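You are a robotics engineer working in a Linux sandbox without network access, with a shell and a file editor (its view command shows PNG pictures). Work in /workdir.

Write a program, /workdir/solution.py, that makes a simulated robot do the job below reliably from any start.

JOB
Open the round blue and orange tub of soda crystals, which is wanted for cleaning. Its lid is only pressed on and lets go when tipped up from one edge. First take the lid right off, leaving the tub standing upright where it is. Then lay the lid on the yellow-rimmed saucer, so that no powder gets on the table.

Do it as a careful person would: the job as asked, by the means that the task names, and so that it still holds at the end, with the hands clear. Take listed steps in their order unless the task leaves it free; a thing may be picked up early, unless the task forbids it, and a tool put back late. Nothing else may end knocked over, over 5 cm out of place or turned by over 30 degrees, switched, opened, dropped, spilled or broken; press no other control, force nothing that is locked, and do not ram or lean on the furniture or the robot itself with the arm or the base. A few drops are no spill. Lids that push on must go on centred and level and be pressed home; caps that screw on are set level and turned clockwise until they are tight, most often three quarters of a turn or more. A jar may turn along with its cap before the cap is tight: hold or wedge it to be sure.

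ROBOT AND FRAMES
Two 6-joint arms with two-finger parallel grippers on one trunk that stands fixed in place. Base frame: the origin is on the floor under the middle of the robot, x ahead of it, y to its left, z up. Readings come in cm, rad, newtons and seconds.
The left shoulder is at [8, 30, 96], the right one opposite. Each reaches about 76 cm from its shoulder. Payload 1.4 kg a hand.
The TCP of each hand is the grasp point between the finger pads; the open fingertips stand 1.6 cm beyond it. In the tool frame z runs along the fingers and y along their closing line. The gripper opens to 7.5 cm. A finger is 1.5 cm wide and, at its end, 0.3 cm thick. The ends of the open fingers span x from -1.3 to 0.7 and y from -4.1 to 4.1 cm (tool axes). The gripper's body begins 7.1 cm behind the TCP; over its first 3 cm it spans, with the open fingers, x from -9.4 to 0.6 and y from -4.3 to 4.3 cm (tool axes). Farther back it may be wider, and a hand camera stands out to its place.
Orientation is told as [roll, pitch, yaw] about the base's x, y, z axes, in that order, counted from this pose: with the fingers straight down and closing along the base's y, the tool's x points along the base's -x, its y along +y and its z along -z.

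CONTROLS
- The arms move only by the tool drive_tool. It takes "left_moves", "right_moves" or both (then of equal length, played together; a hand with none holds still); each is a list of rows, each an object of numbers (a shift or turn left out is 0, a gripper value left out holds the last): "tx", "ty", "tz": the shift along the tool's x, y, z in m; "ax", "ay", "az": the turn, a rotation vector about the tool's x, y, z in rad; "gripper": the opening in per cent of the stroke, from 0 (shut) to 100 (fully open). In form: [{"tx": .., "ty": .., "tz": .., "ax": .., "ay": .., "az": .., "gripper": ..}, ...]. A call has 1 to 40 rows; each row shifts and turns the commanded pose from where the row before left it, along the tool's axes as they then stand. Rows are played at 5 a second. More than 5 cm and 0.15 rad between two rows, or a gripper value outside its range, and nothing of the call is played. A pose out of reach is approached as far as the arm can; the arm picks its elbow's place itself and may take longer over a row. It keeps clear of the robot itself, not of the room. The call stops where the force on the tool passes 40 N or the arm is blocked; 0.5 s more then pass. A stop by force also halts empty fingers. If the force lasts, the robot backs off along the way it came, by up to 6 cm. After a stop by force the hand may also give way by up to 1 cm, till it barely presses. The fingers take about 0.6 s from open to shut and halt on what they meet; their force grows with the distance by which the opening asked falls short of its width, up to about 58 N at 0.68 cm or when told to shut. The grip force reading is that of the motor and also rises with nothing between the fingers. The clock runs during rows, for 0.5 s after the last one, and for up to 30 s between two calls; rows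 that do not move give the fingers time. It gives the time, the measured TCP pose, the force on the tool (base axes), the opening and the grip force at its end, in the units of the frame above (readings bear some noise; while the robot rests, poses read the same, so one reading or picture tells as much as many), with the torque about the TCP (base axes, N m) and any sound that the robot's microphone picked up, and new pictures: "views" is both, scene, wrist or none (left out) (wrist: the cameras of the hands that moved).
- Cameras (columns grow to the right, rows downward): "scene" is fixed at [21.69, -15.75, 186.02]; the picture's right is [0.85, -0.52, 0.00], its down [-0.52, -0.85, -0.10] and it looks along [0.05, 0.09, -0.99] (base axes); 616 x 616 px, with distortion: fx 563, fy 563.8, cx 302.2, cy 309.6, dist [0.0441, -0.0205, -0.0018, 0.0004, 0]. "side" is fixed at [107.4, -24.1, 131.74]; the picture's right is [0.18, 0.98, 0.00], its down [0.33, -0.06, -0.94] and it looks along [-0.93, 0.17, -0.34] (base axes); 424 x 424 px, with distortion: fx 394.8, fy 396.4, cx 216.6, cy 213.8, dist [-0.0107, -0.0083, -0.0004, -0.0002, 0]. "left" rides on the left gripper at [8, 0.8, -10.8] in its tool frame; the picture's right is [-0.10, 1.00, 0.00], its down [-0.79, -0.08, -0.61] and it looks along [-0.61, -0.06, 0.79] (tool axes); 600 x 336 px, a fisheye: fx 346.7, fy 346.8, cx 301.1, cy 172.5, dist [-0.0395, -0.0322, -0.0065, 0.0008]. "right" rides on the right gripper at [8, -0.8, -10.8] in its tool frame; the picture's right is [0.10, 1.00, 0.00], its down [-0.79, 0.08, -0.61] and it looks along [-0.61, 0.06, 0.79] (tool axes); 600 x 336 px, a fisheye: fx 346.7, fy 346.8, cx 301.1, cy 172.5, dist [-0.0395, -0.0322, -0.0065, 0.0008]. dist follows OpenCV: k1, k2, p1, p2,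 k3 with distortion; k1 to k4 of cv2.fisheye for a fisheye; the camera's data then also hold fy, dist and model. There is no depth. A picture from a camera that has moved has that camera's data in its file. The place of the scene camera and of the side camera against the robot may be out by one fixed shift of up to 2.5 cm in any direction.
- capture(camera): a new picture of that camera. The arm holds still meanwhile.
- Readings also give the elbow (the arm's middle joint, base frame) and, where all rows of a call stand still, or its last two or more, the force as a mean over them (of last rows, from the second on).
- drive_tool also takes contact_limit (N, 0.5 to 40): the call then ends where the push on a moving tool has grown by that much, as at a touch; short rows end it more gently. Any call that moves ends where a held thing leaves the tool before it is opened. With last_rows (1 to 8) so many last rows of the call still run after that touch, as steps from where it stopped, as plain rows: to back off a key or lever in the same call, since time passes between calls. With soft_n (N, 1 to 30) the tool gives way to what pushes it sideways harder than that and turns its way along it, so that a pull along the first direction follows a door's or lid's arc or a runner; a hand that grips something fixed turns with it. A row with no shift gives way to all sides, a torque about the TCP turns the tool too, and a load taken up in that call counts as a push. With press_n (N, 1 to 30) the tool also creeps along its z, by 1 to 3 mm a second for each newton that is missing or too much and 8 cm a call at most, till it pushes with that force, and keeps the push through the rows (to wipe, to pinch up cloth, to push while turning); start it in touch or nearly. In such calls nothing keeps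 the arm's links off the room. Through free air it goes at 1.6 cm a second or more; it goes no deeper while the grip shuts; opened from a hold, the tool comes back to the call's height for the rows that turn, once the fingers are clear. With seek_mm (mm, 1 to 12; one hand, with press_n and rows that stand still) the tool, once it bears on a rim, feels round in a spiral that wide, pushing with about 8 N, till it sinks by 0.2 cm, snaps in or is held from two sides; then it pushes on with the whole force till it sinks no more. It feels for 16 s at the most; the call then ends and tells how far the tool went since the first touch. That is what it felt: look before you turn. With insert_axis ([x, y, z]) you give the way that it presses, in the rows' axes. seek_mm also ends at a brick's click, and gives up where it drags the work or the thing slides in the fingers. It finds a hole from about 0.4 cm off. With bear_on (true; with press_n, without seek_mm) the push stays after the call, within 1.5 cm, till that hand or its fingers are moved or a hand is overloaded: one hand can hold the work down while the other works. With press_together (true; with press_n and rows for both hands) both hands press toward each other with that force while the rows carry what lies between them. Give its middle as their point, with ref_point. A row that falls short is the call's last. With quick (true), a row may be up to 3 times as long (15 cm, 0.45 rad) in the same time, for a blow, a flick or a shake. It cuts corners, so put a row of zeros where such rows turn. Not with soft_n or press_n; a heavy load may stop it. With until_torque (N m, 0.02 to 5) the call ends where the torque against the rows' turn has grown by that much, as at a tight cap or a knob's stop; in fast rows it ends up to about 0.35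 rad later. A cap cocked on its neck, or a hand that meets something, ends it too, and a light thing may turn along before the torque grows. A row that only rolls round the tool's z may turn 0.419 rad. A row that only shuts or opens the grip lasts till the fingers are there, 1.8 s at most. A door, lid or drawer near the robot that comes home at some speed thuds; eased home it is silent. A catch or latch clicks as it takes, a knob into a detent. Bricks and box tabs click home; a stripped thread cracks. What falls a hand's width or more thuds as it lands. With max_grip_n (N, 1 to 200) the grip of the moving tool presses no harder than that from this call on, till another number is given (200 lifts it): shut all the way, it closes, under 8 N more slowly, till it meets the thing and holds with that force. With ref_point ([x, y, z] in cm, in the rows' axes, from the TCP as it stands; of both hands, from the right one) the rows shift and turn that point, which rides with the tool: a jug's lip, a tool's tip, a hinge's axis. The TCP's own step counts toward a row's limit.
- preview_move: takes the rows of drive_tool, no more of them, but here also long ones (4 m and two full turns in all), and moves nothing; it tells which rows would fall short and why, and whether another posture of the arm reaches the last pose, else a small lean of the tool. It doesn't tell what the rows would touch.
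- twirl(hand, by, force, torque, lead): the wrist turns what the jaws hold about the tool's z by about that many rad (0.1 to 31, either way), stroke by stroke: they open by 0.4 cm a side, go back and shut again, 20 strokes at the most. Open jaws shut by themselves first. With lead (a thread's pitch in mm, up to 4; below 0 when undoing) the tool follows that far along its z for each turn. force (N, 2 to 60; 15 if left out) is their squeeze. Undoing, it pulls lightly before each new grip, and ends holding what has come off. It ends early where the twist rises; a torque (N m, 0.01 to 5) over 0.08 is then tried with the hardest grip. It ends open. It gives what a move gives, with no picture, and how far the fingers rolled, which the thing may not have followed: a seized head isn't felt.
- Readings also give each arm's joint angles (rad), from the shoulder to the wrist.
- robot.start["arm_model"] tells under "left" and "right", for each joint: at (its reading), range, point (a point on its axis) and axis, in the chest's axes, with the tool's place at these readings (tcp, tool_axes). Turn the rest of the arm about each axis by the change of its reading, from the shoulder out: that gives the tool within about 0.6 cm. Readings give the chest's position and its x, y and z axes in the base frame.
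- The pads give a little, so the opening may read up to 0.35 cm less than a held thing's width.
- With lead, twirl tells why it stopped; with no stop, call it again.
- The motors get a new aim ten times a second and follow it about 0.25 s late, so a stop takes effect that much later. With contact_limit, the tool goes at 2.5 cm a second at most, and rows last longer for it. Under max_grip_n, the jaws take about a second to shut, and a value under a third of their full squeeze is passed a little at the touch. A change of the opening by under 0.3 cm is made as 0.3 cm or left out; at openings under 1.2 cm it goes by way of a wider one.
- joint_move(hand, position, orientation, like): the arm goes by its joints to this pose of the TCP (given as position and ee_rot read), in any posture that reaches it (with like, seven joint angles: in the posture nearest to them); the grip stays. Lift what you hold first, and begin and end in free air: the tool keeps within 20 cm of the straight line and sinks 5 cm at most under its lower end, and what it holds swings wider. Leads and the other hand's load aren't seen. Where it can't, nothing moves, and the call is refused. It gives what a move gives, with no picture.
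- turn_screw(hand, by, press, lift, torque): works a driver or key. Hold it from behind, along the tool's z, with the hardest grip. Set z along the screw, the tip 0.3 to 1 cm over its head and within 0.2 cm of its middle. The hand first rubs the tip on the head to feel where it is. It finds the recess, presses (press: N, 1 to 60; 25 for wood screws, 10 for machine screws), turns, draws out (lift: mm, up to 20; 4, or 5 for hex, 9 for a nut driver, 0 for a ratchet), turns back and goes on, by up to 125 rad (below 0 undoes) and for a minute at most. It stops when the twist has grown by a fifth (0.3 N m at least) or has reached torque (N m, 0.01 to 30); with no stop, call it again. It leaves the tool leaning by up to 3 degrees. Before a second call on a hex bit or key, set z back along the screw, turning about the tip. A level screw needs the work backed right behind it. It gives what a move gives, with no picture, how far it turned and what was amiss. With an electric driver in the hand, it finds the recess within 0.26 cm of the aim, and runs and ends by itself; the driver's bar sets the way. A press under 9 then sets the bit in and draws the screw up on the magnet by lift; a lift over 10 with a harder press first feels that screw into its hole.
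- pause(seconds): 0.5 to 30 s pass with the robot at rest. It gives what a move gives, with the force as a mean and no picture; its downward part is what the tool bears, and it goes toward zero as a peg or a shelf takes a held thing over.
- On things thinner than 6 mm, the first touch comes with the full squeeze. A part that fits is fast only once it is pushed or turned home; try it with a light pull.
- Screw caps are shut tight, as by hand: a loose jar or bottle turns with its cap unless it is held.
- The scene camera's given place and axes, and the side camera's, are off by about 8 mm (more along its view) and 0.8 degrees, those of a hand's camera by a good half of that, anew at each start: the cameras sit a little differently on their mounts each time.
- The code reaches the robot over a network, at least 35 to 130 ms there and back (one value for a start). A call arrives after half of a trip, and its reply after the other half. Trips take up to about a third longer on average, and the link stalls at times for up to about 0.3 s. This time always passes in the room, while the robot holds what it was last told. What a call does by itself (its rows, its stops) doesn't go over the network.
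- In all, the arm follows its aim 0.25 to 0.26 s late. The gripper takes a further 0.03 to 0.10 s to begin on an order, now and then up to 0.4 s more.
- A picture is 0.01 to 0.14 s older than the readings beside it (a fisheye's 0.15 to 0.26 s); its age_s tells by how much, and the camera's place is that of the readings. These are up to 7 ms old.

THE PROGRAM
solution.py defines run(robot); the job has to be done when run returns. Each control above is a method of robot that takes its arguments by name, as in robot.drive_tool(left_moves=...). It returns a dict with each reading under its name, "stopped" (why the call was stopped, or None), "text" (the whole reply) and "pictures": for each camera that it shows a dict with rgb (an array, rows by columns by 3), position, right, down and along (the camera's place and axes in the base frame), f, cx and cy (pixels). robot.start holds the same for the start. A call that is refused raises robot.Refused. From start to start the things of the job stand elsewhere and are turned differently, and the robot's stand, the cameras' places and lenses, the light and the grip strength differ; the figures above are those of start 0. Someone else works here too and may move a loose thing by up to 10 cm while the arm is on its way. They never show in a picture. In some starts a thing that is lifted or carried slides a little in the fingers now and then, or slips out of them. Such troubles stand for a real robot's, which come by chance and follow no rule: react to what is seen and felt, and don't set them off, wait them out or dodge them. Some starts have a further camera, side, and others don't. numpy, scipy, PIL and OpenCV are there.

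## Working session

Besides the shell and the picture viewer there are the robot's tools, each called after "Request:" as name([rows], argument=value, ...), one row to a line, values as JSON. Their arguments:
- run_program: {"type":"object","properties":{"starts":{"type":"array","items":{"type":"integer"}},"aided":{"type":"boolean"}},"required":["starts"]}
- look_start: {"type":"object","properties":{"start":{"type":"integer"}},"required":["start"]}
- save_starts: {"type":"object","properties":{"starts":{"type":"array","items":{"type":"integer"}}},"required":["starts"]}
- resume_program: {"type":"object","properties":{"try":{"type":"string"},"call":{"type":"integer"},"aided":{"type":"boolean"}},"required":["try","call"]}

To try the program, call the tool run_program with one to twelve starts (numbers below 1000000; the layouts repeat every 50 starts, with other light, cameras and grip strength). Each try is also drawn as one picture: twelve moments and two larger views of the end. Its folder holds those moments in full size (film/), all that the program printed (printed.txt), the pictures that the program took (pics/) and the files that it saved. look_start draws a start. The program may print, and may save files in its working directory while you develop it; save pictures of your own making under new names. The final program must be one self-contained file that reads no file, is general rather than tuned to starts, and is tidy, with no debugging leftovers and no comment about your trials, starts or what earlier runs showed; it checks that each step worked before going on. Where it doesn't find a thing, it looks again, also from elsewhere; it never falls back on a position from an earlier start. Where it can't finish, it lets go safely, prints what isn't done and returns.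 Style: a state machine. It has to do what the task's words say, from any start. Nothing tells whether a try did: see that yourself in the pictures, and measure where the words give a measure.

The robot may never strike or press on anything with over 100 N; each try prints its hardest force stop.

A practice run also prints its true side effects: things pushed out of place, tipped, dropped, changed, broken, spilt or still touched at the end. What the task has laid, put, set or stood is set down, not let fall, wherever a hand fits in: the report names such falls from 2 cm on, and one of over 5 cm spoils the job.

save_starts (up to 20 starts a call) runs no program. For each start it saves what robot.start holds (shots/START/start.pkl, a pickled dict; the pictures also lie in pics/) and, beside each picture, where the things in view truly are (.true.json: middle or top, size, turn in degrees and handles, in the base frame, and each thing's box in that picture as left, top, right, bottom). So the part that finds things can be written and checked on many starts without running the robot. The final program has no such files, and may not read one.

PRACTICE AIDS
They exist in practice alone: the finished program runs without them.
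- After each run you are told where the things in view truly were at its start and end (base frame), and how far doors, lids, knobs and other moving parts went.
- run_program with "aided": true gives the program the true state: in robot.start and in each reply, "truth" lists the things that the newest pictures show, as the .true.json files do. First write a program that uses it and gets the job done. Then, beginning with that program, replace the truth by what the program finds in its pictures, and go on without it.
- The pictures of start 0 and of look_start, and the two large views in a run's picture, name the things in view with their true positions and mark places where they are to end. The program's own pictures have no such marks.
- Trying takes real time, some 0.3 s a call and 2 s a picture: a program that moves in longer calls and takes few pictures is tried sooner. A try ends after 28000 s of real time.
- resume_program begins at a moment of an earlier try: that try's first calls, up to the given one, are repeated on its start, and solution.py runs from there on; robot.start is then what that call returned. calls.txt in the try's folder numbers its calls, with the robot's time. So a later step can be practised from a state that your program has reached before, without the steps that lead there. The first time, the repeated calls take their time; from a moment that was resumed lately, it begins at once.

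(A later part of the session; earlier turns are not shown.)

```bash
cd /workdir && ls && cat mk.sh && wc -l src/*.py && cat src/a_head.py src/b_vis.py
```

```text
__pycache__
dev
mk.sh
mont.py
pics
pl.sh
runs
sheet.py
shots
show.py
solution.py
src
src_old1
src_v1
start0
tab.py
v
#!/bin/sh
# mk.sh [extra files]: build solution.py; no extras = the final form
cd /workdir && cat src/a_head.py src/b_vis.py src/c_kin.py src/d_plan.py src/e_job.py "$@" > solution.py && python3 -m py_compile solution.py && wc -l solution.py
  103 src/a_head.py
  291 src/b_vis.py
  248 src/c_kin.py
  199 src/d_plan.py
  262 src/e_job.py
 1103 total
"""Open the tub of soda crystals and lay its lid on the saucer.

The tub is wider than a gripper opens, and a hand on the lid only holds the lid shut. So
both hands clamp the tub's wall between their fingertips, and one of them opens its jaws
under the lid's skirt: the lower finger stays on the wall while the upper one tips the lid
up. One hand then pinches the rim of the loose lid, carries it over and lays it down.

Lengths are in cm, angles in rad, forces in N.
"""
from collections import namedtuple
from dataclasses import dataclass

import cv2
import numpy as np
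from scipy.ndimage import map_coordinates
from scipy.optimize import least_squares
from scipy.spatial.transform import Rotation

# The things. Heights on the tub count from the top of its lid.
LID_RADIUS, LID_HEIGHT, PRINT_RADIUS, PRINT_DEPTH = 5.9, 0.88, 4.95, 0.14
TUB_HEIGHT, TUB_TOP_RADIUS, TUB_FOOT_RADIUS = 11.1, 5.53, 4.99
LABEL_TOP, LABEL_BOTTOM = 1.47, 10.77
SAUCER_RADIUS, SAUCER_HEIGHT = 7.0, 1.9

# The robot.
HANDS = ("left", "right")
JOINTS = [0, 1, 3, 4, 5, 6]
STIFFNESS = np.array([80.0, 80.0, 80.0, 15.0, 15.0, 15.0])  # N m / rad
FRICTION_LAG = np.array([4, 11, 7, 7, 6, 4]) / 1000  # how far a moving joint trails its aim
LAG_LIMIT, FORCE_LIMIT = 10.5, 35.0
STROKE = 7.5
TIP = np.array([-0.15, 0.0, 1.55])  # middle of the fingers' ends, tool axes
TIP_HALF_WIDTH = 0.6
# A finger's outline in the hand camera's view, tool axes, y counted from its pad.
FINGER = np.array([[0.6, 2.24, -5.0], [0.6, 1.55, -3.3], [0.6, 0.76, -1.5], [0.6, 0.26, 1.1],
                   [0.47, 0.15, 1.53], [0.47, 0.0, 1.53], [-0.79, 0.0, 1.3], [-2.55, 0.0, -1.0],
                   [-3.78, 0.0, -3.0]])
# Balls (tool axes, radius) that stand for the fingertips, the camera, the motor and the body.
HULL = np.array([[*TIP, 1], [8, 0, -10.8, 2.4], [-4.4, 0, -13, 3], [-4.4, 0, -18, 3]]
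                + [[x, y, z, 0.3] for x in (0.4, -9.2) for y in (-4, 4) for z in (-7.3, -10)])
# The outline of a lid that is pinched by its rim, tool axes.
HELD_LID = np.array([[6.3 * np.sin(t), y, 4.5 + 6.3 * np.cos(t)]
                     for t in np.linspace(0, 2 * np.pi, 24) for y in (-0.9, 0.9)])
FINGERS_DOWN = np.diag([-1.0, 1.0, -1.0])
UP = np.array([0.0, 0.0, 1.0])


# ---------------------------------------------------------------- geometry

def unit(v):
    v = np.asarray(v, float)
    return v / np.linalg.norm(v, axis=-1, keepdims=True)


def turn(vector):
    return cv2.Rodrigues(np.asarray(vector, float))[0]


def turn_vector(matrix):
    return Rotation.from_matrix(matrix).as_rotvec()


def heading(azimuth):
    return np.array([np.cos(azimuth), np.sin(azimuth), 0.0])


def azimuth_of(v):
    return np.arctan2(v[1], v[0])


def level(v):
    return v * [1, 1, 0]


def flat_distance(a, b):
    return float(np.hypot(a[0] - b[0], a[1] - b[1]))


def spokes(normal, count):
    """Unit vectors all round the given normal."""
    a = unit(np.cross([0.0, 1.0, 0.0], normal))
    t = np.linspace(0, 2 * np.pi, count, endpoint=False)
    return np.outer(np.cos(t), a) + np.outer(np.sin(t), np.cross(normal, a))


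def side_grip(azimuth, dip, side):
    """Tool axes with the fingers one above the other, dipping below the horizontal."""
    z = heading(azimuth) * np.cos(dip) - UP * np.sin(dip)
    y = side * unit(UP - z * z[2])
    return np.column_stack([np.cross(y, z), y, z])


def level_grip(azimuth, dip):
    """Tool axes with the fingers side by side, dipping below the horizontal."""
    z, y = heading(azimuth) * np.cos(dip) - UP * np.sin(dip), heading(azimuth + np.pi / 2)
    return np.column_stack([np.cross(y, z), y, z])


def wall_radius(depth):
    """The tub's radius this far under the top of its lid."""
    return np.interp(depth, [0.4, TUB_HEIGHT], [TUB_TOP_RADIUS, TUB_FOOT_RADIUS])


# ---------------------------------------------------------------- seeing

class Picture:
    """A picture with its camera model; `hidden` marks pixels covered by the own fingers."""

    def __init__(self, data):
        self.rgb = np.asarray(data["rgb"], np.float32)
        self.position = np.array(data["position"], float)
        self.axes = np.array([data["right"], data["down"], data["along"]], float)
        self.focal = np.array([data["f"], data.get("fy", data["f"])])
        self.centre = np.array([data["cx"], data["cy"]])
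        self.dist = np.r_[data.get("dist", []), np.zeros(5)]
        self.fisheye = data.get("model") == "fisheye"
        self.hidden = np.zeros(self.rgb.shape[:2], np.uint8)
        self.channels = {}

    def project(self, points):
        x, y, z = np.moveaxis((np.asarray(points) - self.position) @ self.axes.T, -1, 0)
        d = self.dist
        if self.fisheye:
            r = np.hypot(x, y) + 1e-9
            t = np.minimum(np.arctan2(r, z), 1.2)
            k = t * np.polyval([d[3], d[2], d[1], d[0], 1.0], t * t) / r
            u, v = x * k, y * k
        else:
            x, y = (np.clip(a / np.maximum(z, 1e-3), -1.2, 1.2) for a in (x, y))
            r2 = x * x + y * y
            k = np.polyval([d[4], d[1], d[0], 1.0], r2)
            u = x * k + 2 * d[2] * x * y + d[3] * (r2 + 2 * x * x)
            v = y * k + d[2] * (r2 + 2 * y * y) + 2 * d[3] * x * y
        return np.stack([u, v], -1) * self.focal + self.centre

    def shows(self, pixels):
        height, width = self.hidden.shape
        inside = np.all((pixels > 2) & (pixels < [width - 3, height - 3]), axis=-1)
        return inside & (sample(self.hidden, pixels, 0) == 0)

    def channel(self, weights):
        if weights not in self.channels:
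            self.channels[weights] = cv2.GaussianBlur(self.rgb @ np.float32(weights), (0, 0), 0.7)
        return self.channels[weights]

    def hide(self, points):
        hull = cv2.convexHull(np.int32(self.project(points)))
        cv2.fillConvexPoly(self.hidden, hull, 1)
        cv2.polylines(self.hidden, [hull], True, 1, 7)


YELLOW, RED, GREEN, REDDISH = (0, 1, -1), (1, 0, 0), (0, 1, 0), (1.5, -1, -0.5)


def sample(image, pixels, order=1):
    return map_coordinates(image, [pixels[..., 1], pixels[..., 0]], order=order, mode="nearest")


@dataclass
class Disc:
    """A bright disc with a yellowish rim, as it appears on a level plane."""
    centre: np.ndarray
    radius: float
    score: float
    band: float  # how far the rim's colour reaches inward: high on the lid, nil on the saucer
    eye: np.ndarray

    def placed(self, radius):
        """Where its middle is if it really has this radius."""
        return self.eye + (self.centre - self.eye) * radius / self.radius

    def at_height(self, height):
        """Where its middle is if it really lies at this height."""
        return self.placed(self.radius * (height - self.eye[2]) / (self.centre[2] - self.eye[2]))


def find_discs(picture, height, cell=0.25):
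    """The discs in a picture, best first, from a plan view of the plane at this height."""
    xs, ys = np.arange(15, 105, cell), np.arange(-60, 60, cell)
    grid = np.stack(np.meshgrid(xs, ys, [height]), -1)[:, :, 0]
    pixels = picture.project(grid)
    seen = picture.shows(pixels).astype(np.float32)
    green, yellow = (sample(picture.channel(c), pixels) for c in (GREEN, YELLOW))
    darkest = sample(cv2.GaussianBlur(picture.rgb.min(2), (0, 0), 1.5), pixels)
    white = np.percentile(darkest[seen > 0], 99.7) if seen.any() else 255.0
    bright = np.clip((darkest - 0.72 * white) / (0.18 * white + 1), 0, 1) * seen
    gy, gx = np.gradient(green)
    soft = seen / (np.hypot(gx, gy) + 3)
    ridge = np.clip((yellow - cv2.GaussianBlur(yellow, (0, 0), 4)) / 8, -1, 1) * seen
    size = int(8.5 / cell)
    ox, oy = np.meshgrid(*[np.arange(-size, size + 1) * cell] * 2)
    rho = np.hypot(ox, oy) + 1e-6

    def spread(image, kernel, total):
        return cv2.filter2D(np.float32(image), -1, np.float32(kernel / total.sum()),
                            borderType=cv2.BORDER_CONSTANT)

    radii = np.arange(5.0, 8.0, 0.125)
    middle = spread(bright, rho < 3.8, rho < 3.8)
    scores = []
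    for radius in radii:
        ring, rim = (np.exp(-((rho - r) / cell) ** 2) for r in (radius, radius - 0.25))
        edge = -spread(gx * soft, ring * ox / rho, ring) - spread(gy * soft, ring * oy / rho, ring)
        scores.append((edge + 0.6 * spread(ridge, rim, rim)) * (0.3 + 0.7 * middle))
    scores = np.array(scores)
    best, discs = scores.max(0), []
    while best.max() > 0.5 and len(discs) < 4:
        row, col = np.unravel_index(best.argmax(), best.shape)
        centre, radius = grid[row, col], radii[scores[:, row, col].argmax()]
        rings = centre + spokes(UP, 48) * radius * np.array([0.4, 0.6, 0.89, 0.92])[:, None, None]
        tint = np.median(sample(picture.channel(YELLOW), picture.project(rings)), axis=1)
        discs.append(Disc(centre, radius, best.max(), tint[2:].mean() - tint[:2].mean(),
                          picture.position))
        best[np.linalg.norm(grid - centre, axis=-1) < 8] = 0
    return discs


@dataclass
class Fit:
    """A round thing: the middle of its top, its axis, and how much of its outline was found."""
    top: np.ndarray
    normal: np.ndarray
    found: int
    share: float


def circle_edge(centre, radius, normal, keep, inward, colour):
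    """An outline: points, tangents, the way to the side with more of `colour`, and the colour."""
    rays = spokes(normal, len(keep))
    inner = inward[0] * -rays + inward[1] * normal
    return centre + radius * rays, np.cross(normal, rays), inner, keep, colour


def upright_edges(eye, top, normal, depths, radii, colour, sign):
    """The two sides of a standing round body as seen from `eye`."""
    away = eye - top - normal * ((eye - top) @ normal)
    cosine = np.clip(radii / np.linalg.norm(away), 0, 0.99)[:, None]
    across = np.cross(normal, unit(away))
    edges = []
    for side in (1, -1):
        rays = cosine * unit(away) + side * np.sqrt(1 - cosine ** 2) * across
        points = top - np.outer(depths, normal) + radii[:, None] * rays
        edges.append((points, np.tile(normal, (len(depths), 1)), -sign * rays,
                      np.ones(len(depths), bool), colour))
    return edges


def lid_outline(eye, top, normal):
    facing, above = spokes(normal, 90) @ (eye - top), (eye - top) @ normal
    near, far = facing > LID_RADIUS + 1, facing < LID_RADIUS - 1
    upper = far & (above > 1.2) | near & (above < 0.2)
    depths = np.linspace(0.2, 0.7, 4)
    return [circle_edge(top - LID_HEIGHT * normal, LID_RADIUS, normal, near, (0, 1), YELLOW),
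            circle_edge(top, LID_RADIUS, normal, upper, (0, -1), YELLOW),
            circle_edge(top - PRINT_DEPTH * normal, PRINT_RADIUS, normal, np.full(90, above > 4),
                        (-1, 0), YELLOW),
            *upright_edges(eye, top, normal, depths, np.full(4, LID_RADIUS), YELLOW, 1)]


def body_outline(eye, top, normal):
    facing, above = spokes(normal, 90) @ (eye - top), (eye - top) @ normal
    near = facing > LID_RADIUS + 1.5
    depths = np.linspace(2.2 + 0.08 * max(above, 0), 9.8, 22)
    return [circle_edge(top - LABEL_TOP * normal, wall_radius(LABEL_TOP), normal,
                        near & (above < 0.45 * facing - 3), (0, 1), RED),
            circle_edge(top - LABEL_BOTTOM * normal, wall_radius(LABEL_BOTTOM), normal, near,
                        (0, -1), RED),
            *upright_edges(eye, top, normal, depths, wall_radius(depths), REDDISH, -1)]


def tub_outline(eye, top, normal):
    return lid_outline(eye, top, normal) + body_outline(eye, top, normal)


def saucer_outline(eye, top, normal):
    return [circle_edge(top, SAUCER_RADIUS, normal, np.ones(90, bool), (1, 0), GREEN)]


def contrast(picture, outline, top, normal, shifts):
    """How well the picture's colours agree with an outline, for each of its shifts."""
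    total = np.zeros(len(shifts))
    for points, _, inward, keep, colour in outline(picture.position, top, normal):
        if keep.any():
            some = np.flatnonzero(keep)[::keep.sum() // 12 + 1]
            inner, outer = (picture.project(points[some] + side * inward[some] + shifts[:, None])
                            for side in (0.35, -0.35))
            step = sample(picture.channel(colour), inner, 0) - sample(picture.channel(colour), outer, 0)
            agreement = np.tanh(step / 40) * (picture.shows(inner) & picture.shows(outer))
            total += agreement.mean(1) * keep.sum() ** 0.25
    return total


def candidates(picture, outline, top, normal, span):
    """The few places within `span` of a guess where an outline suits the picture best."""
    along = unit(top - picture.position)
    across = np.arange(-span, span + 0.01, 0.4)
    grid = np.stack(np.meshgrid(across, across, across[1::3]), -1).reshape(-1, 3)
    shifts = grid @ np.vstack([spokes(along, 4)[:2], along])
    shifts = shifts[np.abs(shifts[:, 2]) < 4.5]
    scores = contrast(picture, outline, top, normal, shifts)
    for _ in range(4):
        shift = shifts[scores.argmax()]
        scores[np.linalg.norm(shifts - shift, axis=1) < 2] = -np.inf
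        yield top + shift


def fit_outline(picture, outline, top, normal=UP, reach=(14, 8, 4, 3), slack=1.0, lean=0.06):
    """Pull a model's outline on to the picture's edges, searching `reach` pixels per round."""
    tilts = spokes(normal, 4)[:2]
    state = np.r_[top, 0.0, 0.0]

    def edges(x):
        return outline(picture.position, x[:3], unit(normal + x[3:] @ tilts))

    for span in reach:
        steps = np.arange(-span - 1.5, span + 1.51, 0.5)
        normals, hits, usable, visible = [], [], [], 0
        for points, tangents, inward, keep, colour in edges(state):
            pixels = picture.project(points)
            along = unit(picture.project(points + 0.02 * tangents) - pixels + 1e-9)
            out = along[:, ::-1] * [1, -1]
            inner = picture.project(points + 0.02 * inward) - pixels
            out *= np.where((out * inner).sum(1) > 0, -1, 1)[:, None]
            profile = sample(picture.channel(colour), pixels[:, None] + out[:, None] * steps[:, None])
            drop, offsets = profile[:, :-4] - profile[:, 4:], steps[2:-2]
            at = (drop * (1 - 0.4 * np.abs(offsets) / span))[:, 1:-1].argmax(1) + 1
            before, peak, after = (drop[np.arange(len(at)), at + k] for k in (-1, 0, 1))
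            fine = np.clip(0.25 * (before - after) / np.minimum(before - 2 * peak + after, -1e-6),
                           -0.5, 0.5)
            hit = pixels + out * (offsets[at] + fine)[:, None]
            keep = keep & picture.shows(pixels)
            visible += keep.sum()
            normals.append(out)
            hits.append(hit)
            usable.append(keep & picture.shows(hit) & (peak > 10))
        usable = np.concatenate(usable)
        if usable.sum() < 15:
            return Fit(state[:3], normal, 0, 0.0)
        normals, hits = np.vstack(normals)[usable], np.vstack(hits)[usable]

        def misfit(x):
            points = np.vstack([edge[0] for edge in edges(x)])[usable]
            return np.r_[((picture.project(points) - hits) * normals).sum(1),
                         (x[:3] - top) / slack, x[3:] / lean]

        result = least_squares(misfit, state, loss="cauchy", f_scale=max(0.7, span / 4),
                               x_scale=[1, 1, 1, 0.1, 0.1], max_nfev=12)
        state = result.x
    found = int((np.abs(result.fun[:-5]) < 1.5).sum())
    return Fit(state[:3], unit(normal + state[3:] @ tilts), found, found / visible)


def search(picture, outline, top, normal, span):
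    """The best fit of an outline within `span` of a guess, or None."""
    fits = [fit_outline(picture, outline, top, normal)] if span < 3 else []
    places = candidates(picture, outline, top, normal, span)
    while len(fits) < 4 and not any(fit.share > 0.8 and fit.found > 30 for fit in fits):
        fits.append(fit_outline(picture, outline, next(places), normal))
    best = max(fits, key=lambda fit: fit.share * (fit.found > 30))
    expected = np.linalg.norm(best.top - top) < 1.2 and best.normal @ normal > np.cos(0.06)
    return best if best.found > 30 and best.share > (0.45 if expected else 0.65) else None


def lid_rise(picture, body):
    """How far the skirt on the camera's side stands above its seat on this tub; nan if unseen."""
    rays = spokes(body.normal, 120)
    rays = rays[rays @ (picture.position - body.top) > LID_RADIUS + 3]
    rises = np.arange(-0.4, 3.0, 0.04)
    skirt = body.top + LID_RADIUS * rays[:, None] + np.outer(rises - LID_HEIGHT, body.normal)
    pixels = picture.project(skirt)
    yellow = sample(picture.channel(YELLOW), pixels)
    yellow *= np.minimum.accumulate(picture.shows(pixels), axis=1)
    peak = yellow.max(1)
    strong = peak > max(25, 0.5 * peak.max())
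    lowest = (yellow > 0.55 * peak[:, None]).argmax(1)
    return np.median(rises[lowest[strong]]) if strong.sum() > 4 else np.nan


def finger_match(picture, position, axes, width, shifts):
    """How well the fingers' outline lies on edges if the camera is shifted so (tool axes)."""
    steps = np.diff(FINGER, axis=0)
    counts = np.ceil(np.linalg.norm(steps, axis=1) * 1.5 + 1).astype(int)
    points = np.vstack([a + np.outer((np.arange(n) + 0.5) / n, step)
                        for a, step, n in zip(FINGER, steps, counts)]) + [0, width / 2, 0]
    points, tangents = (np.vstack([v, v * [1, -1, 1]]) @ axes.T
                        for v in (points, np.repeat(unit(steps), counts, axis=0)))
    points = points + position
    along = unit(picture.project(points + 0.02 * tangents) - picture.project(points))
    pixels = picture.project(points - (shifts @ axes.T)[:, None])
    edge = 0.0
    for colour in (RED, GREEN):
        gy, gx = np.gradient(cv2.GaussianBlur(np.sqrt(picture.channel(colour)), (0, 0), 0.8))
        edge += np.abs(sample(gx, pixels) * along[:, 1] - sample(gy, pixels) * along[:, 0])
    return (edge / (edge + 0.6)).mean(1)
```

```bash
cd /workdir && cat src/c_kin.py src/d_plan.py
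```

```text
# ---------------------------------------------------------------- the arms

class Kinematics:
    """A swivel, three parallel pitch joints, and a wrist whose yaw and roll axes meet."""

    STRAIGHT = np.array([0, 0, np.pi / 2, 0, np.pi / 2, 0])

    def __init__(self, start, hand):
        model, chest = start["arm_model"][hand], np.array(start["chest axes"])
        self.at = np.array(model["at"])[JOINTS]
        self.low, self.high = np.array(model["range"])[JOINTS].T
        self.axis = unit(np.array(model["axis"])[JOINTS] @ chest)
        self.point = start["chest position"] + np.array(model["point"])[JOINTS] @ chest
        self.tcp = start["chest position"] + np.array(model["tcp"]) @ chest
        self.tool = Rotation.from_matrix((np.array(model["tool_axes"]) @ chest).T).as_matrix()

        position, self.straight, points, axes = self.chain(self.STRAIGHT)
        wrist = points[4] + axes[4] * (axes[4] @ (points[5] - points[4]))
        self.wrist = self.straight.T @ (wrist - position)
        self.signs = np.sign([axes[0, 2], axes[1, 1], axes[2, 1], axes[3, 1], axes[4, 2], axes[5, 0]])
        self.links = np.diff(np.vstack([points[:4], wrist]), axis=0) @ [1j, 0, 1]
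        self.stretched = np.pi / 2 - np.angle(self.links[2] / self.links[1])

    def chain(self, q):
        """The tool's position and axes, and a point and the axis of each joint."""
        rotation, shift, points, axes = np.eye(3), np.zeros(3), [], []
        for point, axis, angle in zip(self.point, self.axis, q - self.at):
            points.append(rotation @ point + shift)
            axes.append(rotation @ axis)
            rotation = rotation @ turn(axis * angle)
            shift = points[-1] - rotation @ point
        return rotation @ self.tcp + shift, rotation @ self.tool, np.array(points), np.array(axes)

    def pose(self, q):
        return self.chain(q)[:2]

    def solve(self, position, axes):
        """The joint angles for a pose, whatever their limits; too far bends the elbow backward."""
        reach = position + axes @ self.wrist - self.point[0]
        swivel = azimuth_of(reach)
        pitch, yaw, roll = Rotation.from_matrix(
            turn(-swivel * UP) @ axes @ self.straight.T).as_euler("YZX")
        foot, upper, fore, hand = self.links
        goal = reach[2] + 1j * np.hypot(*reach[:2]) - foot - hand * np.exp(1j * pitch)
        cosine = (abs(goal) ** 2 - abs(upper) ** 2 - abs(fore) ** 2) / (2 * abs(upper * fore))
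        bend = np.arccos(max(cosine, -1)) if cosine < 1 else -np.arccosh(cosine)
        elbow = bend - np.angle(fore / upper)
        shoulder = np.angle(goal / (upper + fore * np.exp(1j * elbow)))
        angles = [swivel, shoulder, elbow, pitch - shoulder - elbow, yaw, roll]
        return self.STRAIGHT + self.signs * angles

    def margin(self, q):
        """How far the joints are from their limits, a stretched elbow and a locked wrist."""
        bend = q[2] - self.stretched
        return min(*(q - self.low), *(self.high - q), bend * abs(bend) - 0.03, np.sin(q[4]) - 0.2)

    def reaches(self, q, room):
        return np.all(q > self.low + room) and np.all(q < self.high - room) and q[2] > self.stretched

    def give(self, q, force, point=TIP):
        """By how much the soft joints must be aimed beyond q to push so at a point of the tool."""
        position, tool, points, axes = self.chain(q)
        return np.cross(axes, position + tool @ point - points) @ force / 100 / STIFFNESS

    def strain(self, q, aim):
        """How hard the arm is held off its aim; at 1 the robot would take it for blocked."""
        position, _, points, axes = self.chain(q)
        levers, lag = np.cross(axes, position - points), self.pose(aim)[0] - position
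        force = 100 * np.linalg.solve(levers.T @ (levers / STIFFNESS[:, None]), lag)
        return max(np.linalg.norm(lag) / LAG_LIMIT, np.sqrt(np.linalg.norm(force) / FORCE_LIMIT))

    def balls(self, q):
        """Centres and radii of balls that stand for the hand and the forearm."""
        position, tool, points, _ = self.chain(q)
        forearm = np.linspace(points[3], points[2], 4)
        return np.vstack([position + HULL[:, :3] @ tool.T, forearm]), np.r_[HULL[:, 3], [3.3] * 4]

    def lowest(self, q):
        centres, radii = self.balls(q)
        return (centres[:, 2] - radii).min()


class Setback(Exception):
    """A step did not work out."""


class Arm:
    """One arm: its readings, its aim, and what its camera has told about its errors."""

    def __init__(self, robot, hand):
        self.robot, self.hand = robot, hand
        self.kin = Kinematics(robot.start, hand)
        self.read(robot.start)
        self.aim = self.q
        self.home = np.array([self.q[0], -0.12, 1.52, 1.35, np.pi / 2, 0.0])  # raised and drawn back
        self.holds_lid = False
        self.offset = np.zeros(3)  # a thing's place in the readings, against that in the layout
        self.lean = np.eye(3)  # turns true directions into those of the readings
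        self.mount = np.zeros(3)  # the camera's true place against its given one, tool axes
        self.finger_views = []
        self.calibrate(Picture(robot.start["pictures"][hand]))

    def read(self, reply):
        self.position = np.array(reply[f"{self.hand}_position"])
        self.axes = Rotation.from_euler("xyz", reply[f"{self.hand}_ee_rot"]).as_matrix() @ FINGERS_DOWN
        self.tip = self.position + self.axes @ TIP
        self.q = np.array(reply[f"{self.hand}_joint angles"])[JOINTS]
        self.width = reply[f"{self.hand}_width"]

    def calibrate(self, picture):
        """Place the camera on its mount by where it sees the open fingers."""
        self.finger_views.append((picture, self.position, self.axes, self.width))
        self.mount = np.zeros(3)
        for step, count in ((0.08, 19), (0.025, 4)):
            line = np.arange(-count, count + 1) * step
            grid = np.stack(np.meshgrid(line, line, line[1::2]), -1).reshape(-1, 3)
            shifts = self.mount + grid @ picture.axes @ self.axes
            self.mount = shifts[sum(finger_match(*v, shifts) for v in self.finger_views).argmax()]

    def picture(self):
        data = self.robot.capture(camera=self.hand)["pictures"][self.hand]
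        if self.width > STROKE - 0.5 and len(self.finger_views) < 2:
            self.calibrate(Picture(data))
        picture = Picture(data)
        picture.position += self.axes @ self.mount
        finger = np.vstack([FINGER, [[0.8, 2.4, -7], [-9, 0, -7]]]) + [0, self.width / 2, 0]
        body = np.array([[x, y, z] for x in (1.5, -9) for y in (-6, 6) for z in (-6.6, -9)])
        parts = [finger, finger * [1, -1, 1], body] + [HELD_LID] * self.holds_lid
        for part in parts:
            picture.hide(self.position + part @ self.axes.T)
        return picture

    def apparent(self, point):
        return self.tip + self.lean @ (point - self.tip)

    def actual(self, point):
        return self.tip + self.lean.T @ (point - self.tip)

    def solve(self, tip, axes):
        """The joint readings at which the fingertips are at `tip` and the tool truly has `axes`."""
        return self.kin.solve(tip - self.lean @ axes @ TIP, self.lean @ axes)

    def angles(self, tip, axes):
        q = self.solve(tip, axes)
        if not self.kin.reaches(q, -0.05):
            raise Setback(f"the {self.hand} arm does not reach")
        return q

    def straight(self, tip, axes):
        """Aims that take the fingertips along a line, leading each joint by its friction."""
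        here = self.lean.T @ self.axes
        swing = turn_vector(axes @ here.T)
        parts = np.linspace(0, 1, int(np.linalg.norm(tip - self.tip) / 2) + 2)
        line = np.array([self.angles(self.tip + f * (tip - self.tip), turn(f * swing) @ here)
                         for f in parts])
        steps, lead = np.diff(line, axis=0), self.aim - self.q
        ways = np.clip(steps / 0.002, -1, 1)
        leads = ways * np.clip(np.sign(steps) * lead, FRICTION_LAG, 2 * FRICTION_LAG)
        return list(line[1:] + self.q - line[0] + leads)

    def shifted(self, shift):
        """The aim for moving the hand a little while it keeps pushing as it does."""
        axes = self.lean.T @ self.axes
        return self.aim + self.angles(self.tip + shift, axes) - self.angles(self.tip, axes)

    def overhead(self, goal, floor):
        """Aims that lead to `goal` with the whole hand above `floor` on the way."""
        path, start = [self.aim], self.kin.pose(self.aim)
        for rise in np.arange(1.5, floor - self.kin.lowest(self.aim) + 1.5, 1.5):
            q = self.kin.solve(start[0] + rise * UP, start[1])
            if not self.kin.reaches(q, 0.03):
                break
            path.append(q)
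        for q in np.linspace(path[-1], goal, 14)[:-1]:
            while self.kin.lowest(q) < floor and q[1] > self.kin.low[1] + 0.1:
                q[1] -= 0.01
            path.append(q)
        return path + [goal]

    def course(self, path, pace):
        """A path cut fine, and how many rows it takes to get to each of its points."""
        path = np.clip([self.aim, *path], self.kin.low + 0.01, self.kin.high - 0.01)
        fine = np.vstack([self.aim, *(np.linspace(a, b, 4)[1:] for a, b in zip(path, path[1:]))])
        poses = [self.kin.pose(q) for q in fine]
        steps = [max(np.linalg.norm(b[0] - a[0]) / pace,
                     np.linalg.norm(turn_vector(b[1] @ a[1].T)) / 0.11, 1e-6)
                 for a, b in zip(poses, poses[1:])]
        return fine, np.r_[0, np.cumsum(steps)]

    def rows(self, aims, width):
        poses, rows = [self.kin.pose(q) for q in (self.aim, *aims)], []
        for (a, axes), (b, then) in zip(poses, poses[1:]):
            step = np.r_[axes.T @ (b - a) / 100, turn_vector(axes.T @ then)]
            rows.append(dict(zip(("tx", "ty", "tz", "ax", "ay", "az"), step.tolist())))
            if width is not None:
                rows[-1]["gripper"] = float(np.clip(100 * width / STROKE, 0, 100))
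        return rows


class Arms:
    """Both arms, driven alone or together along paths of joint angles."""

    def __init__(self, robot):
        self.robot = robot
        self.both = [Arm(robot, hand) for hand in HANDS]

    def drive(self, paths, widths=None, pace=3.5, rest=1, **options):
        courses = {arm: arm.course(path, pace) for arm, path in paths.items()}
        count = max(int(np.ceil(rows[-1])) for _, rows in courses.values())
        parts = np.r_[np.linspace(0, 1, max(count, 1) + 1)[1:], [1] * rest]
        for chunk in np.array_split(parts, (len(parts) + 39) // 40):
            moves = {}
            for arm, (fine, rows) in courses.items():
                aims = np.column_stack([np.interp(chunk * rows[-1], rows, joint) for joint in fine.T])
                moves[f"{arm.hand}_moves"] = arm.rows(aims, (widths or {}).get(arm))
                arm.aim = aims[-1]
            reply = self.robot.drive_tool(**moves, **options)
            for arm in self.both:
                arm.read(reply)
                if reply["stopped"]:
                    arm.aim = arm.q
            if reply["stopped"]:
                raise Setback(reply["stopped"])

    def reset(self, arm):
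        """Set the robot's commanded pose to the arm's aim; a stop leaves the two apart."""
        position, axes = arm.kin.pose(arm.aim)
        orientation = Rotation.from_matrix(axes @ FINGERS_DOWN).as_euler("xyz")
        try:
            arm.read(self.robot.joint_move(hand=arm.hand, position=position.tolist(),
                                           orientation=orientation.tolist(),
                                           like=np.insert(arm.aim, 2, 0).tolist()))
        except self.robot.Refused as refusal:
            print(f"The {arm.hand} arm's aim stays uncertain: {refusal}")

    def settle(self, poses, tolerance=0.2, **options):
        """Bring the fingertips to their poses, making up for sag and friction."""
        for _ in range(4):
            self.drive({arm: arm.straight(*pose) for arm, pose in poses.items()}, **options)
            poses = {arm: pose for arm, pose in poses.items()
                     if np.linalg.norm((arm.tip - pose[0]) * [0.6, 0.6, 1]) > tolerance}
            if not poses:
                return

    def grip(self, arm, width, **options):
        self.drive({arm: []}, {arm: width}, **options)


# ---------------------------------------------------------------- planning

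Attempt = namedtuple("Attempt", "squeeze lift stroke")
ATTEMPTS = (Attempt(12.0, 2.0, 1.8), Attempt(18.0, 3.5, 2.2), Attempt(25.0, 4.5, 2.6))
PRY_DEPTH, PRY_WIDTH, PRY_LEAN = 2.7, 1.3, np.radians(6.5)
BRACE_DEPTH, BRACE_DOWNWARD = 3.4, 0.3
PINCH_DEPTH, PINCH_WIDTH, OVERHANG, GRIP = 0.4, 3.0, 2.8, 30
LAY_DIP, LEAVE_DIP = np.radians([14, 32])
STANDOFF = 2.6
CLUTTER_HEIGHT = 5.0  # small things may stand about unseen


@dataclass
class Layout:
    """The top of the tub's lid and the middle of the saucer's rim."""
    tub: np.ndarray
    saucer: np.ndarray

    def crowding(self, centres, radii):
        """How near these balls come to the table, the things and the trunk; inf if they touch."""
        heights = centres[:, 2] - (self.tub[2] - TUB_HEIGHT)
        rooms = [heights, np.maximum(centres[:, 0] - 15, centres[:, 2] - 103)]
        for middle, radius, height in ((self.tub, LID_RADIUS, TUB_HEIGHT),
                                       (self.saucer, SAUCER_RADIUS + 2, SAUCER_HEIGHT)):
            outside = np.linalg.norm(level(centres - middle), axis=1) - radius
            rooms.append(np.maximum(outside, heights - height))
        room = (np.array(rooms) - radii).min()
        beyond = level(centres - self.tub) @ (self.saucer - self.tub) < 0
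        stoop = (CLUTTER_HEIGHT - heights + radii)[beyond].max(initial=0)
        return np.inf if room < 0.5 else 0.4 * max(3.0 - room, 0) ** 2 + stoop


@dataclass
class Approach:
    """How a hand meets the tub's wall."""
    arm: Arm
    ahead: np.ndarray  # the way it comes
    push: np.ndarray  # its force for each newton of squeeze
    axes: np.ndarray
    depth: float  # under the top of the lid
    width: float

    @property
    def distance(self):
        """How far before the tub's axis the fingertips touch."""
        aside = self.width / 2 * np.cross(UP, self.ahead) @ self.axes[:, 1]
        return np.sqrt(wall_radius(self.depth) ** 2 - aside ** 2)

    def pose(self, top, gap=0.0):
        corner = self.axes[:, 0] * TIP_HALF_WIDTH * np.clip(8 * self.ahead @ self.axes[:, 0], -1, 1)
        return top - (self.distance + gap) * self.ahead - self.depth * UP - corner, self.axes

    def lookout(self, top):
        """A pose above the things from which the hand's camera has the tub in view."""
        x, y, z = self.axes.T
        place = 5 * UP - 13 * self.ahead
        if abs(y[2]) > 0.5:
            place = 9.5 * UP - 10.5 * unit(level(z)) + 2 * unit(level(x))
        easier = np.sign(np.cross(z, top - self.arm.kin.point[0])[2]) * UP
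        for swing in np.arange(0, 0.5, 0.08):
            pose = top + turn(swing * easier) @ place, turn(swing * easier) @ self.axes
            if self.arm.kin.margin(self.arm.solve(*pose)) > 0.15:
                break
        return pose

    def give(self, q):
        """The joints' give for each newton of squeeze, whose level part aims at the tub's axis."""
        kin, axis = self.arm.kin, TIP + self.distance * self.ahead @ self.axes
        return kin.give(q, level(self.push), axis) + kin.give(q, self.push[2] * UP)

    def hardship(self, layout):
        top = layout.tub
        return hardship(self.arm, layout, [self.pose(top), self.pose(top, STANDOFF + 0.5)], self.give)


def hardship(arm, layout, poses, give=None):
    """How badly the poses suit an arm, the first being that of its work."""
    kin, cost = arm.kin, 0.0
    for index, (tip, axes) in enumerate(poses):
        q = arm.solve(tip + arm.offset, axes)
        margin = kin.margin(q)
        if margin < -0.5:
            return np.inf
        if index == 0:
            centres, radii = kin.balls(q)
            centres = tip + (centres[1:] - centres[0]) @ arm.lean
            cost += layout.crowding(centres, radii[1:])
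        if index == 0 and give:
            squeeze = ATTEMPTS[1].squeeze
            loaded = q + squeeze * give(q)
            margin = min(margin, kin.margin(loaded) + 0.1)
            cost += 0.03 * max(22 - squeeze / max(kin.strain(q, loaded), 0.1), 0) ** 2
        cost += 20 * max(0.3 - margin, 0) ** 2 + 60 * max(0.03 - margin, 0)
    return cost


def awkwardness(slant):
    return slant ** 2 + 8 * max(abs(slant) - 0.53, 0)


def pry_ways(arm, azimuth):
    """Approaches, with their drawbacks, in which only the pad of the lower finger meets the wall."""
    inward = heading(azimuth)
    for slant in np.radians([0, 10, -10, 20, -20, 30, -30, 36, -36]):
        for sway in np.radians([0, 8, 16] if slant else [0]):
            y = unit(UP - inward * np.tan(PRY_LEAN) + np.cross(UP, inward) * np.tan(sway) * np.sign(slant))
            z = heading(azimuth + slant)
            z = unit(z - UP * (z @ y) / y[2])
            for side in (1, -1):
                axes = np.column_stack([np.cross(side * y, z), side * y, z])
                yield awkwardness(slant) + 2 * sway, Approach(arm, inward, inward, axes, PRY_DEPTH, PRY_WIDTH)


def brace_ways(arm, azimuth):
    """Approaches, with their drawbacks, in which the wall lies between the wide open fingertips."""
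    push = heading(azimuth) - BRACE_DOWNWARD * UP
    for slant in np.radians([0, 10, -10, 20, -20, 30, -30, 38, -38]):
        for dip in np.radians([36, 28]):
            axes = level_grip(azimuth + slant, dip)
            yield awkwardness(slant), Approach(arm, heading(azimuth + slant), push, axes, BRACE_DEPTH, STROKE)


def pinch_ways(arm, side):
    for azimuth in np.radians(np.arange(-120, 121, 7.5)):
        axes = side_grip(azimuth, 0.04, side)
        yield 0.0, Approach(arm, heading(azimuth), np.zeros(3), axes, PINCH_DEPTH, PINCH_WIDTH)


def dislike(way, failed):
    """The drawback of an approach for being like those that have failed."""
    return sum(1.5 for f in failed if (f.arm, f.depth) == (way.arm, way.depth) and f.ahead @ way.ahead > 0.97)


def best_way(ways, layout, failed, bound=np.inf):
    best = np.inf, None
    for cost, way in ways:
        cost += dislike(way, failed)
        if cost < min(best[0], bound):
            cost += way.hardship(layout)
            if cost < best[0]:
                best = cost, way
    return best


def plan_clamp(arms, layout, failed):
    """The prying and the bracing hand's approaches, from opposite sides of the tub."""
    best = np.inf, None
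    for azimuth in np.radians(np.arange(-155, -24, 7.5)):
        sides = list(zip(arms, (azimuth, azimuth + np.pi)))
        for prying, bracing in (sides, sides[::-1]):
            cost, brace = best_way(brace_ways(*bracing), layout, failed, best[0])
            if cost < best[0]:
                extra, pry = best_way(pry_ways(*prying), layout, failed, best[0] - cost)
                if cost + extra < best[0]:
                    best = cost + extra, (pry, brace)
    if best[1] is None:
        raise Setback("the hands cannot get at the tub from two sides")
    return best[1]


@dataclass
class Laying:
    """How a hand that holds the lid by its rim comes at the saucer."""
    azimuth: float
    side: float

    def pose(self, saucer, rise, dip=LAY_DIP, back=0.0):
        """The pose with the lid over the saucer's middle and the fingertips `rise` over its rim."""
        tip = saucer - (TUB_TOP_RADIUS - OVERHANG + back) * heading(self.azimuth) + rise * UP
        return tip, side_grip(self.azimuth, dip, self.side)


def plan_lay(arm, layout, side):
    best, saucer = (np.inf, None), layout.saucer
    for azimuth in np.radians(np.arange(-120, 121, 10)):
        lay = Laying(azimuth, side)
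        cost = (hardship(arm, layout, [lay.pose(saucer, 3.0), lay.pose(saucer, 14.0, 0.0)])
                + hardship(arm, layout, [lay.pose(saucer, 1.5, LEAVE_DIP, 3.0), lay.pose(saucer, 1.0, LEAVE_DIP)]))
        facing = heading(azimuth) @ unit(saucer - layout.tub)
        cost += max(facing, 0) * max(34 - flat_distance(saucer, layout.tub), 0) / 8
        if cost < best[0]:
            best = cost, lay
    return best


def plan_pinch(arms, layout, failed):
    """The approach of the hand that is to take the lid by its rim and carry it."""
    best = np.inf, None
    for arm in arms:
        for side in (1, -1):
            laying, _ = plan_lay(arm, layout, side)
            cost, pinch = best_way(pinch_ways(arm, side), layout, failed, best[0] - laying if laying < np.inf else 0)
            if laying + cost < best[0]:
                best = laying + cost, (pinch,)
    if best[1] is None:
        raise Setback("no hand can take the lid to the saucer")
    return best[1]
```

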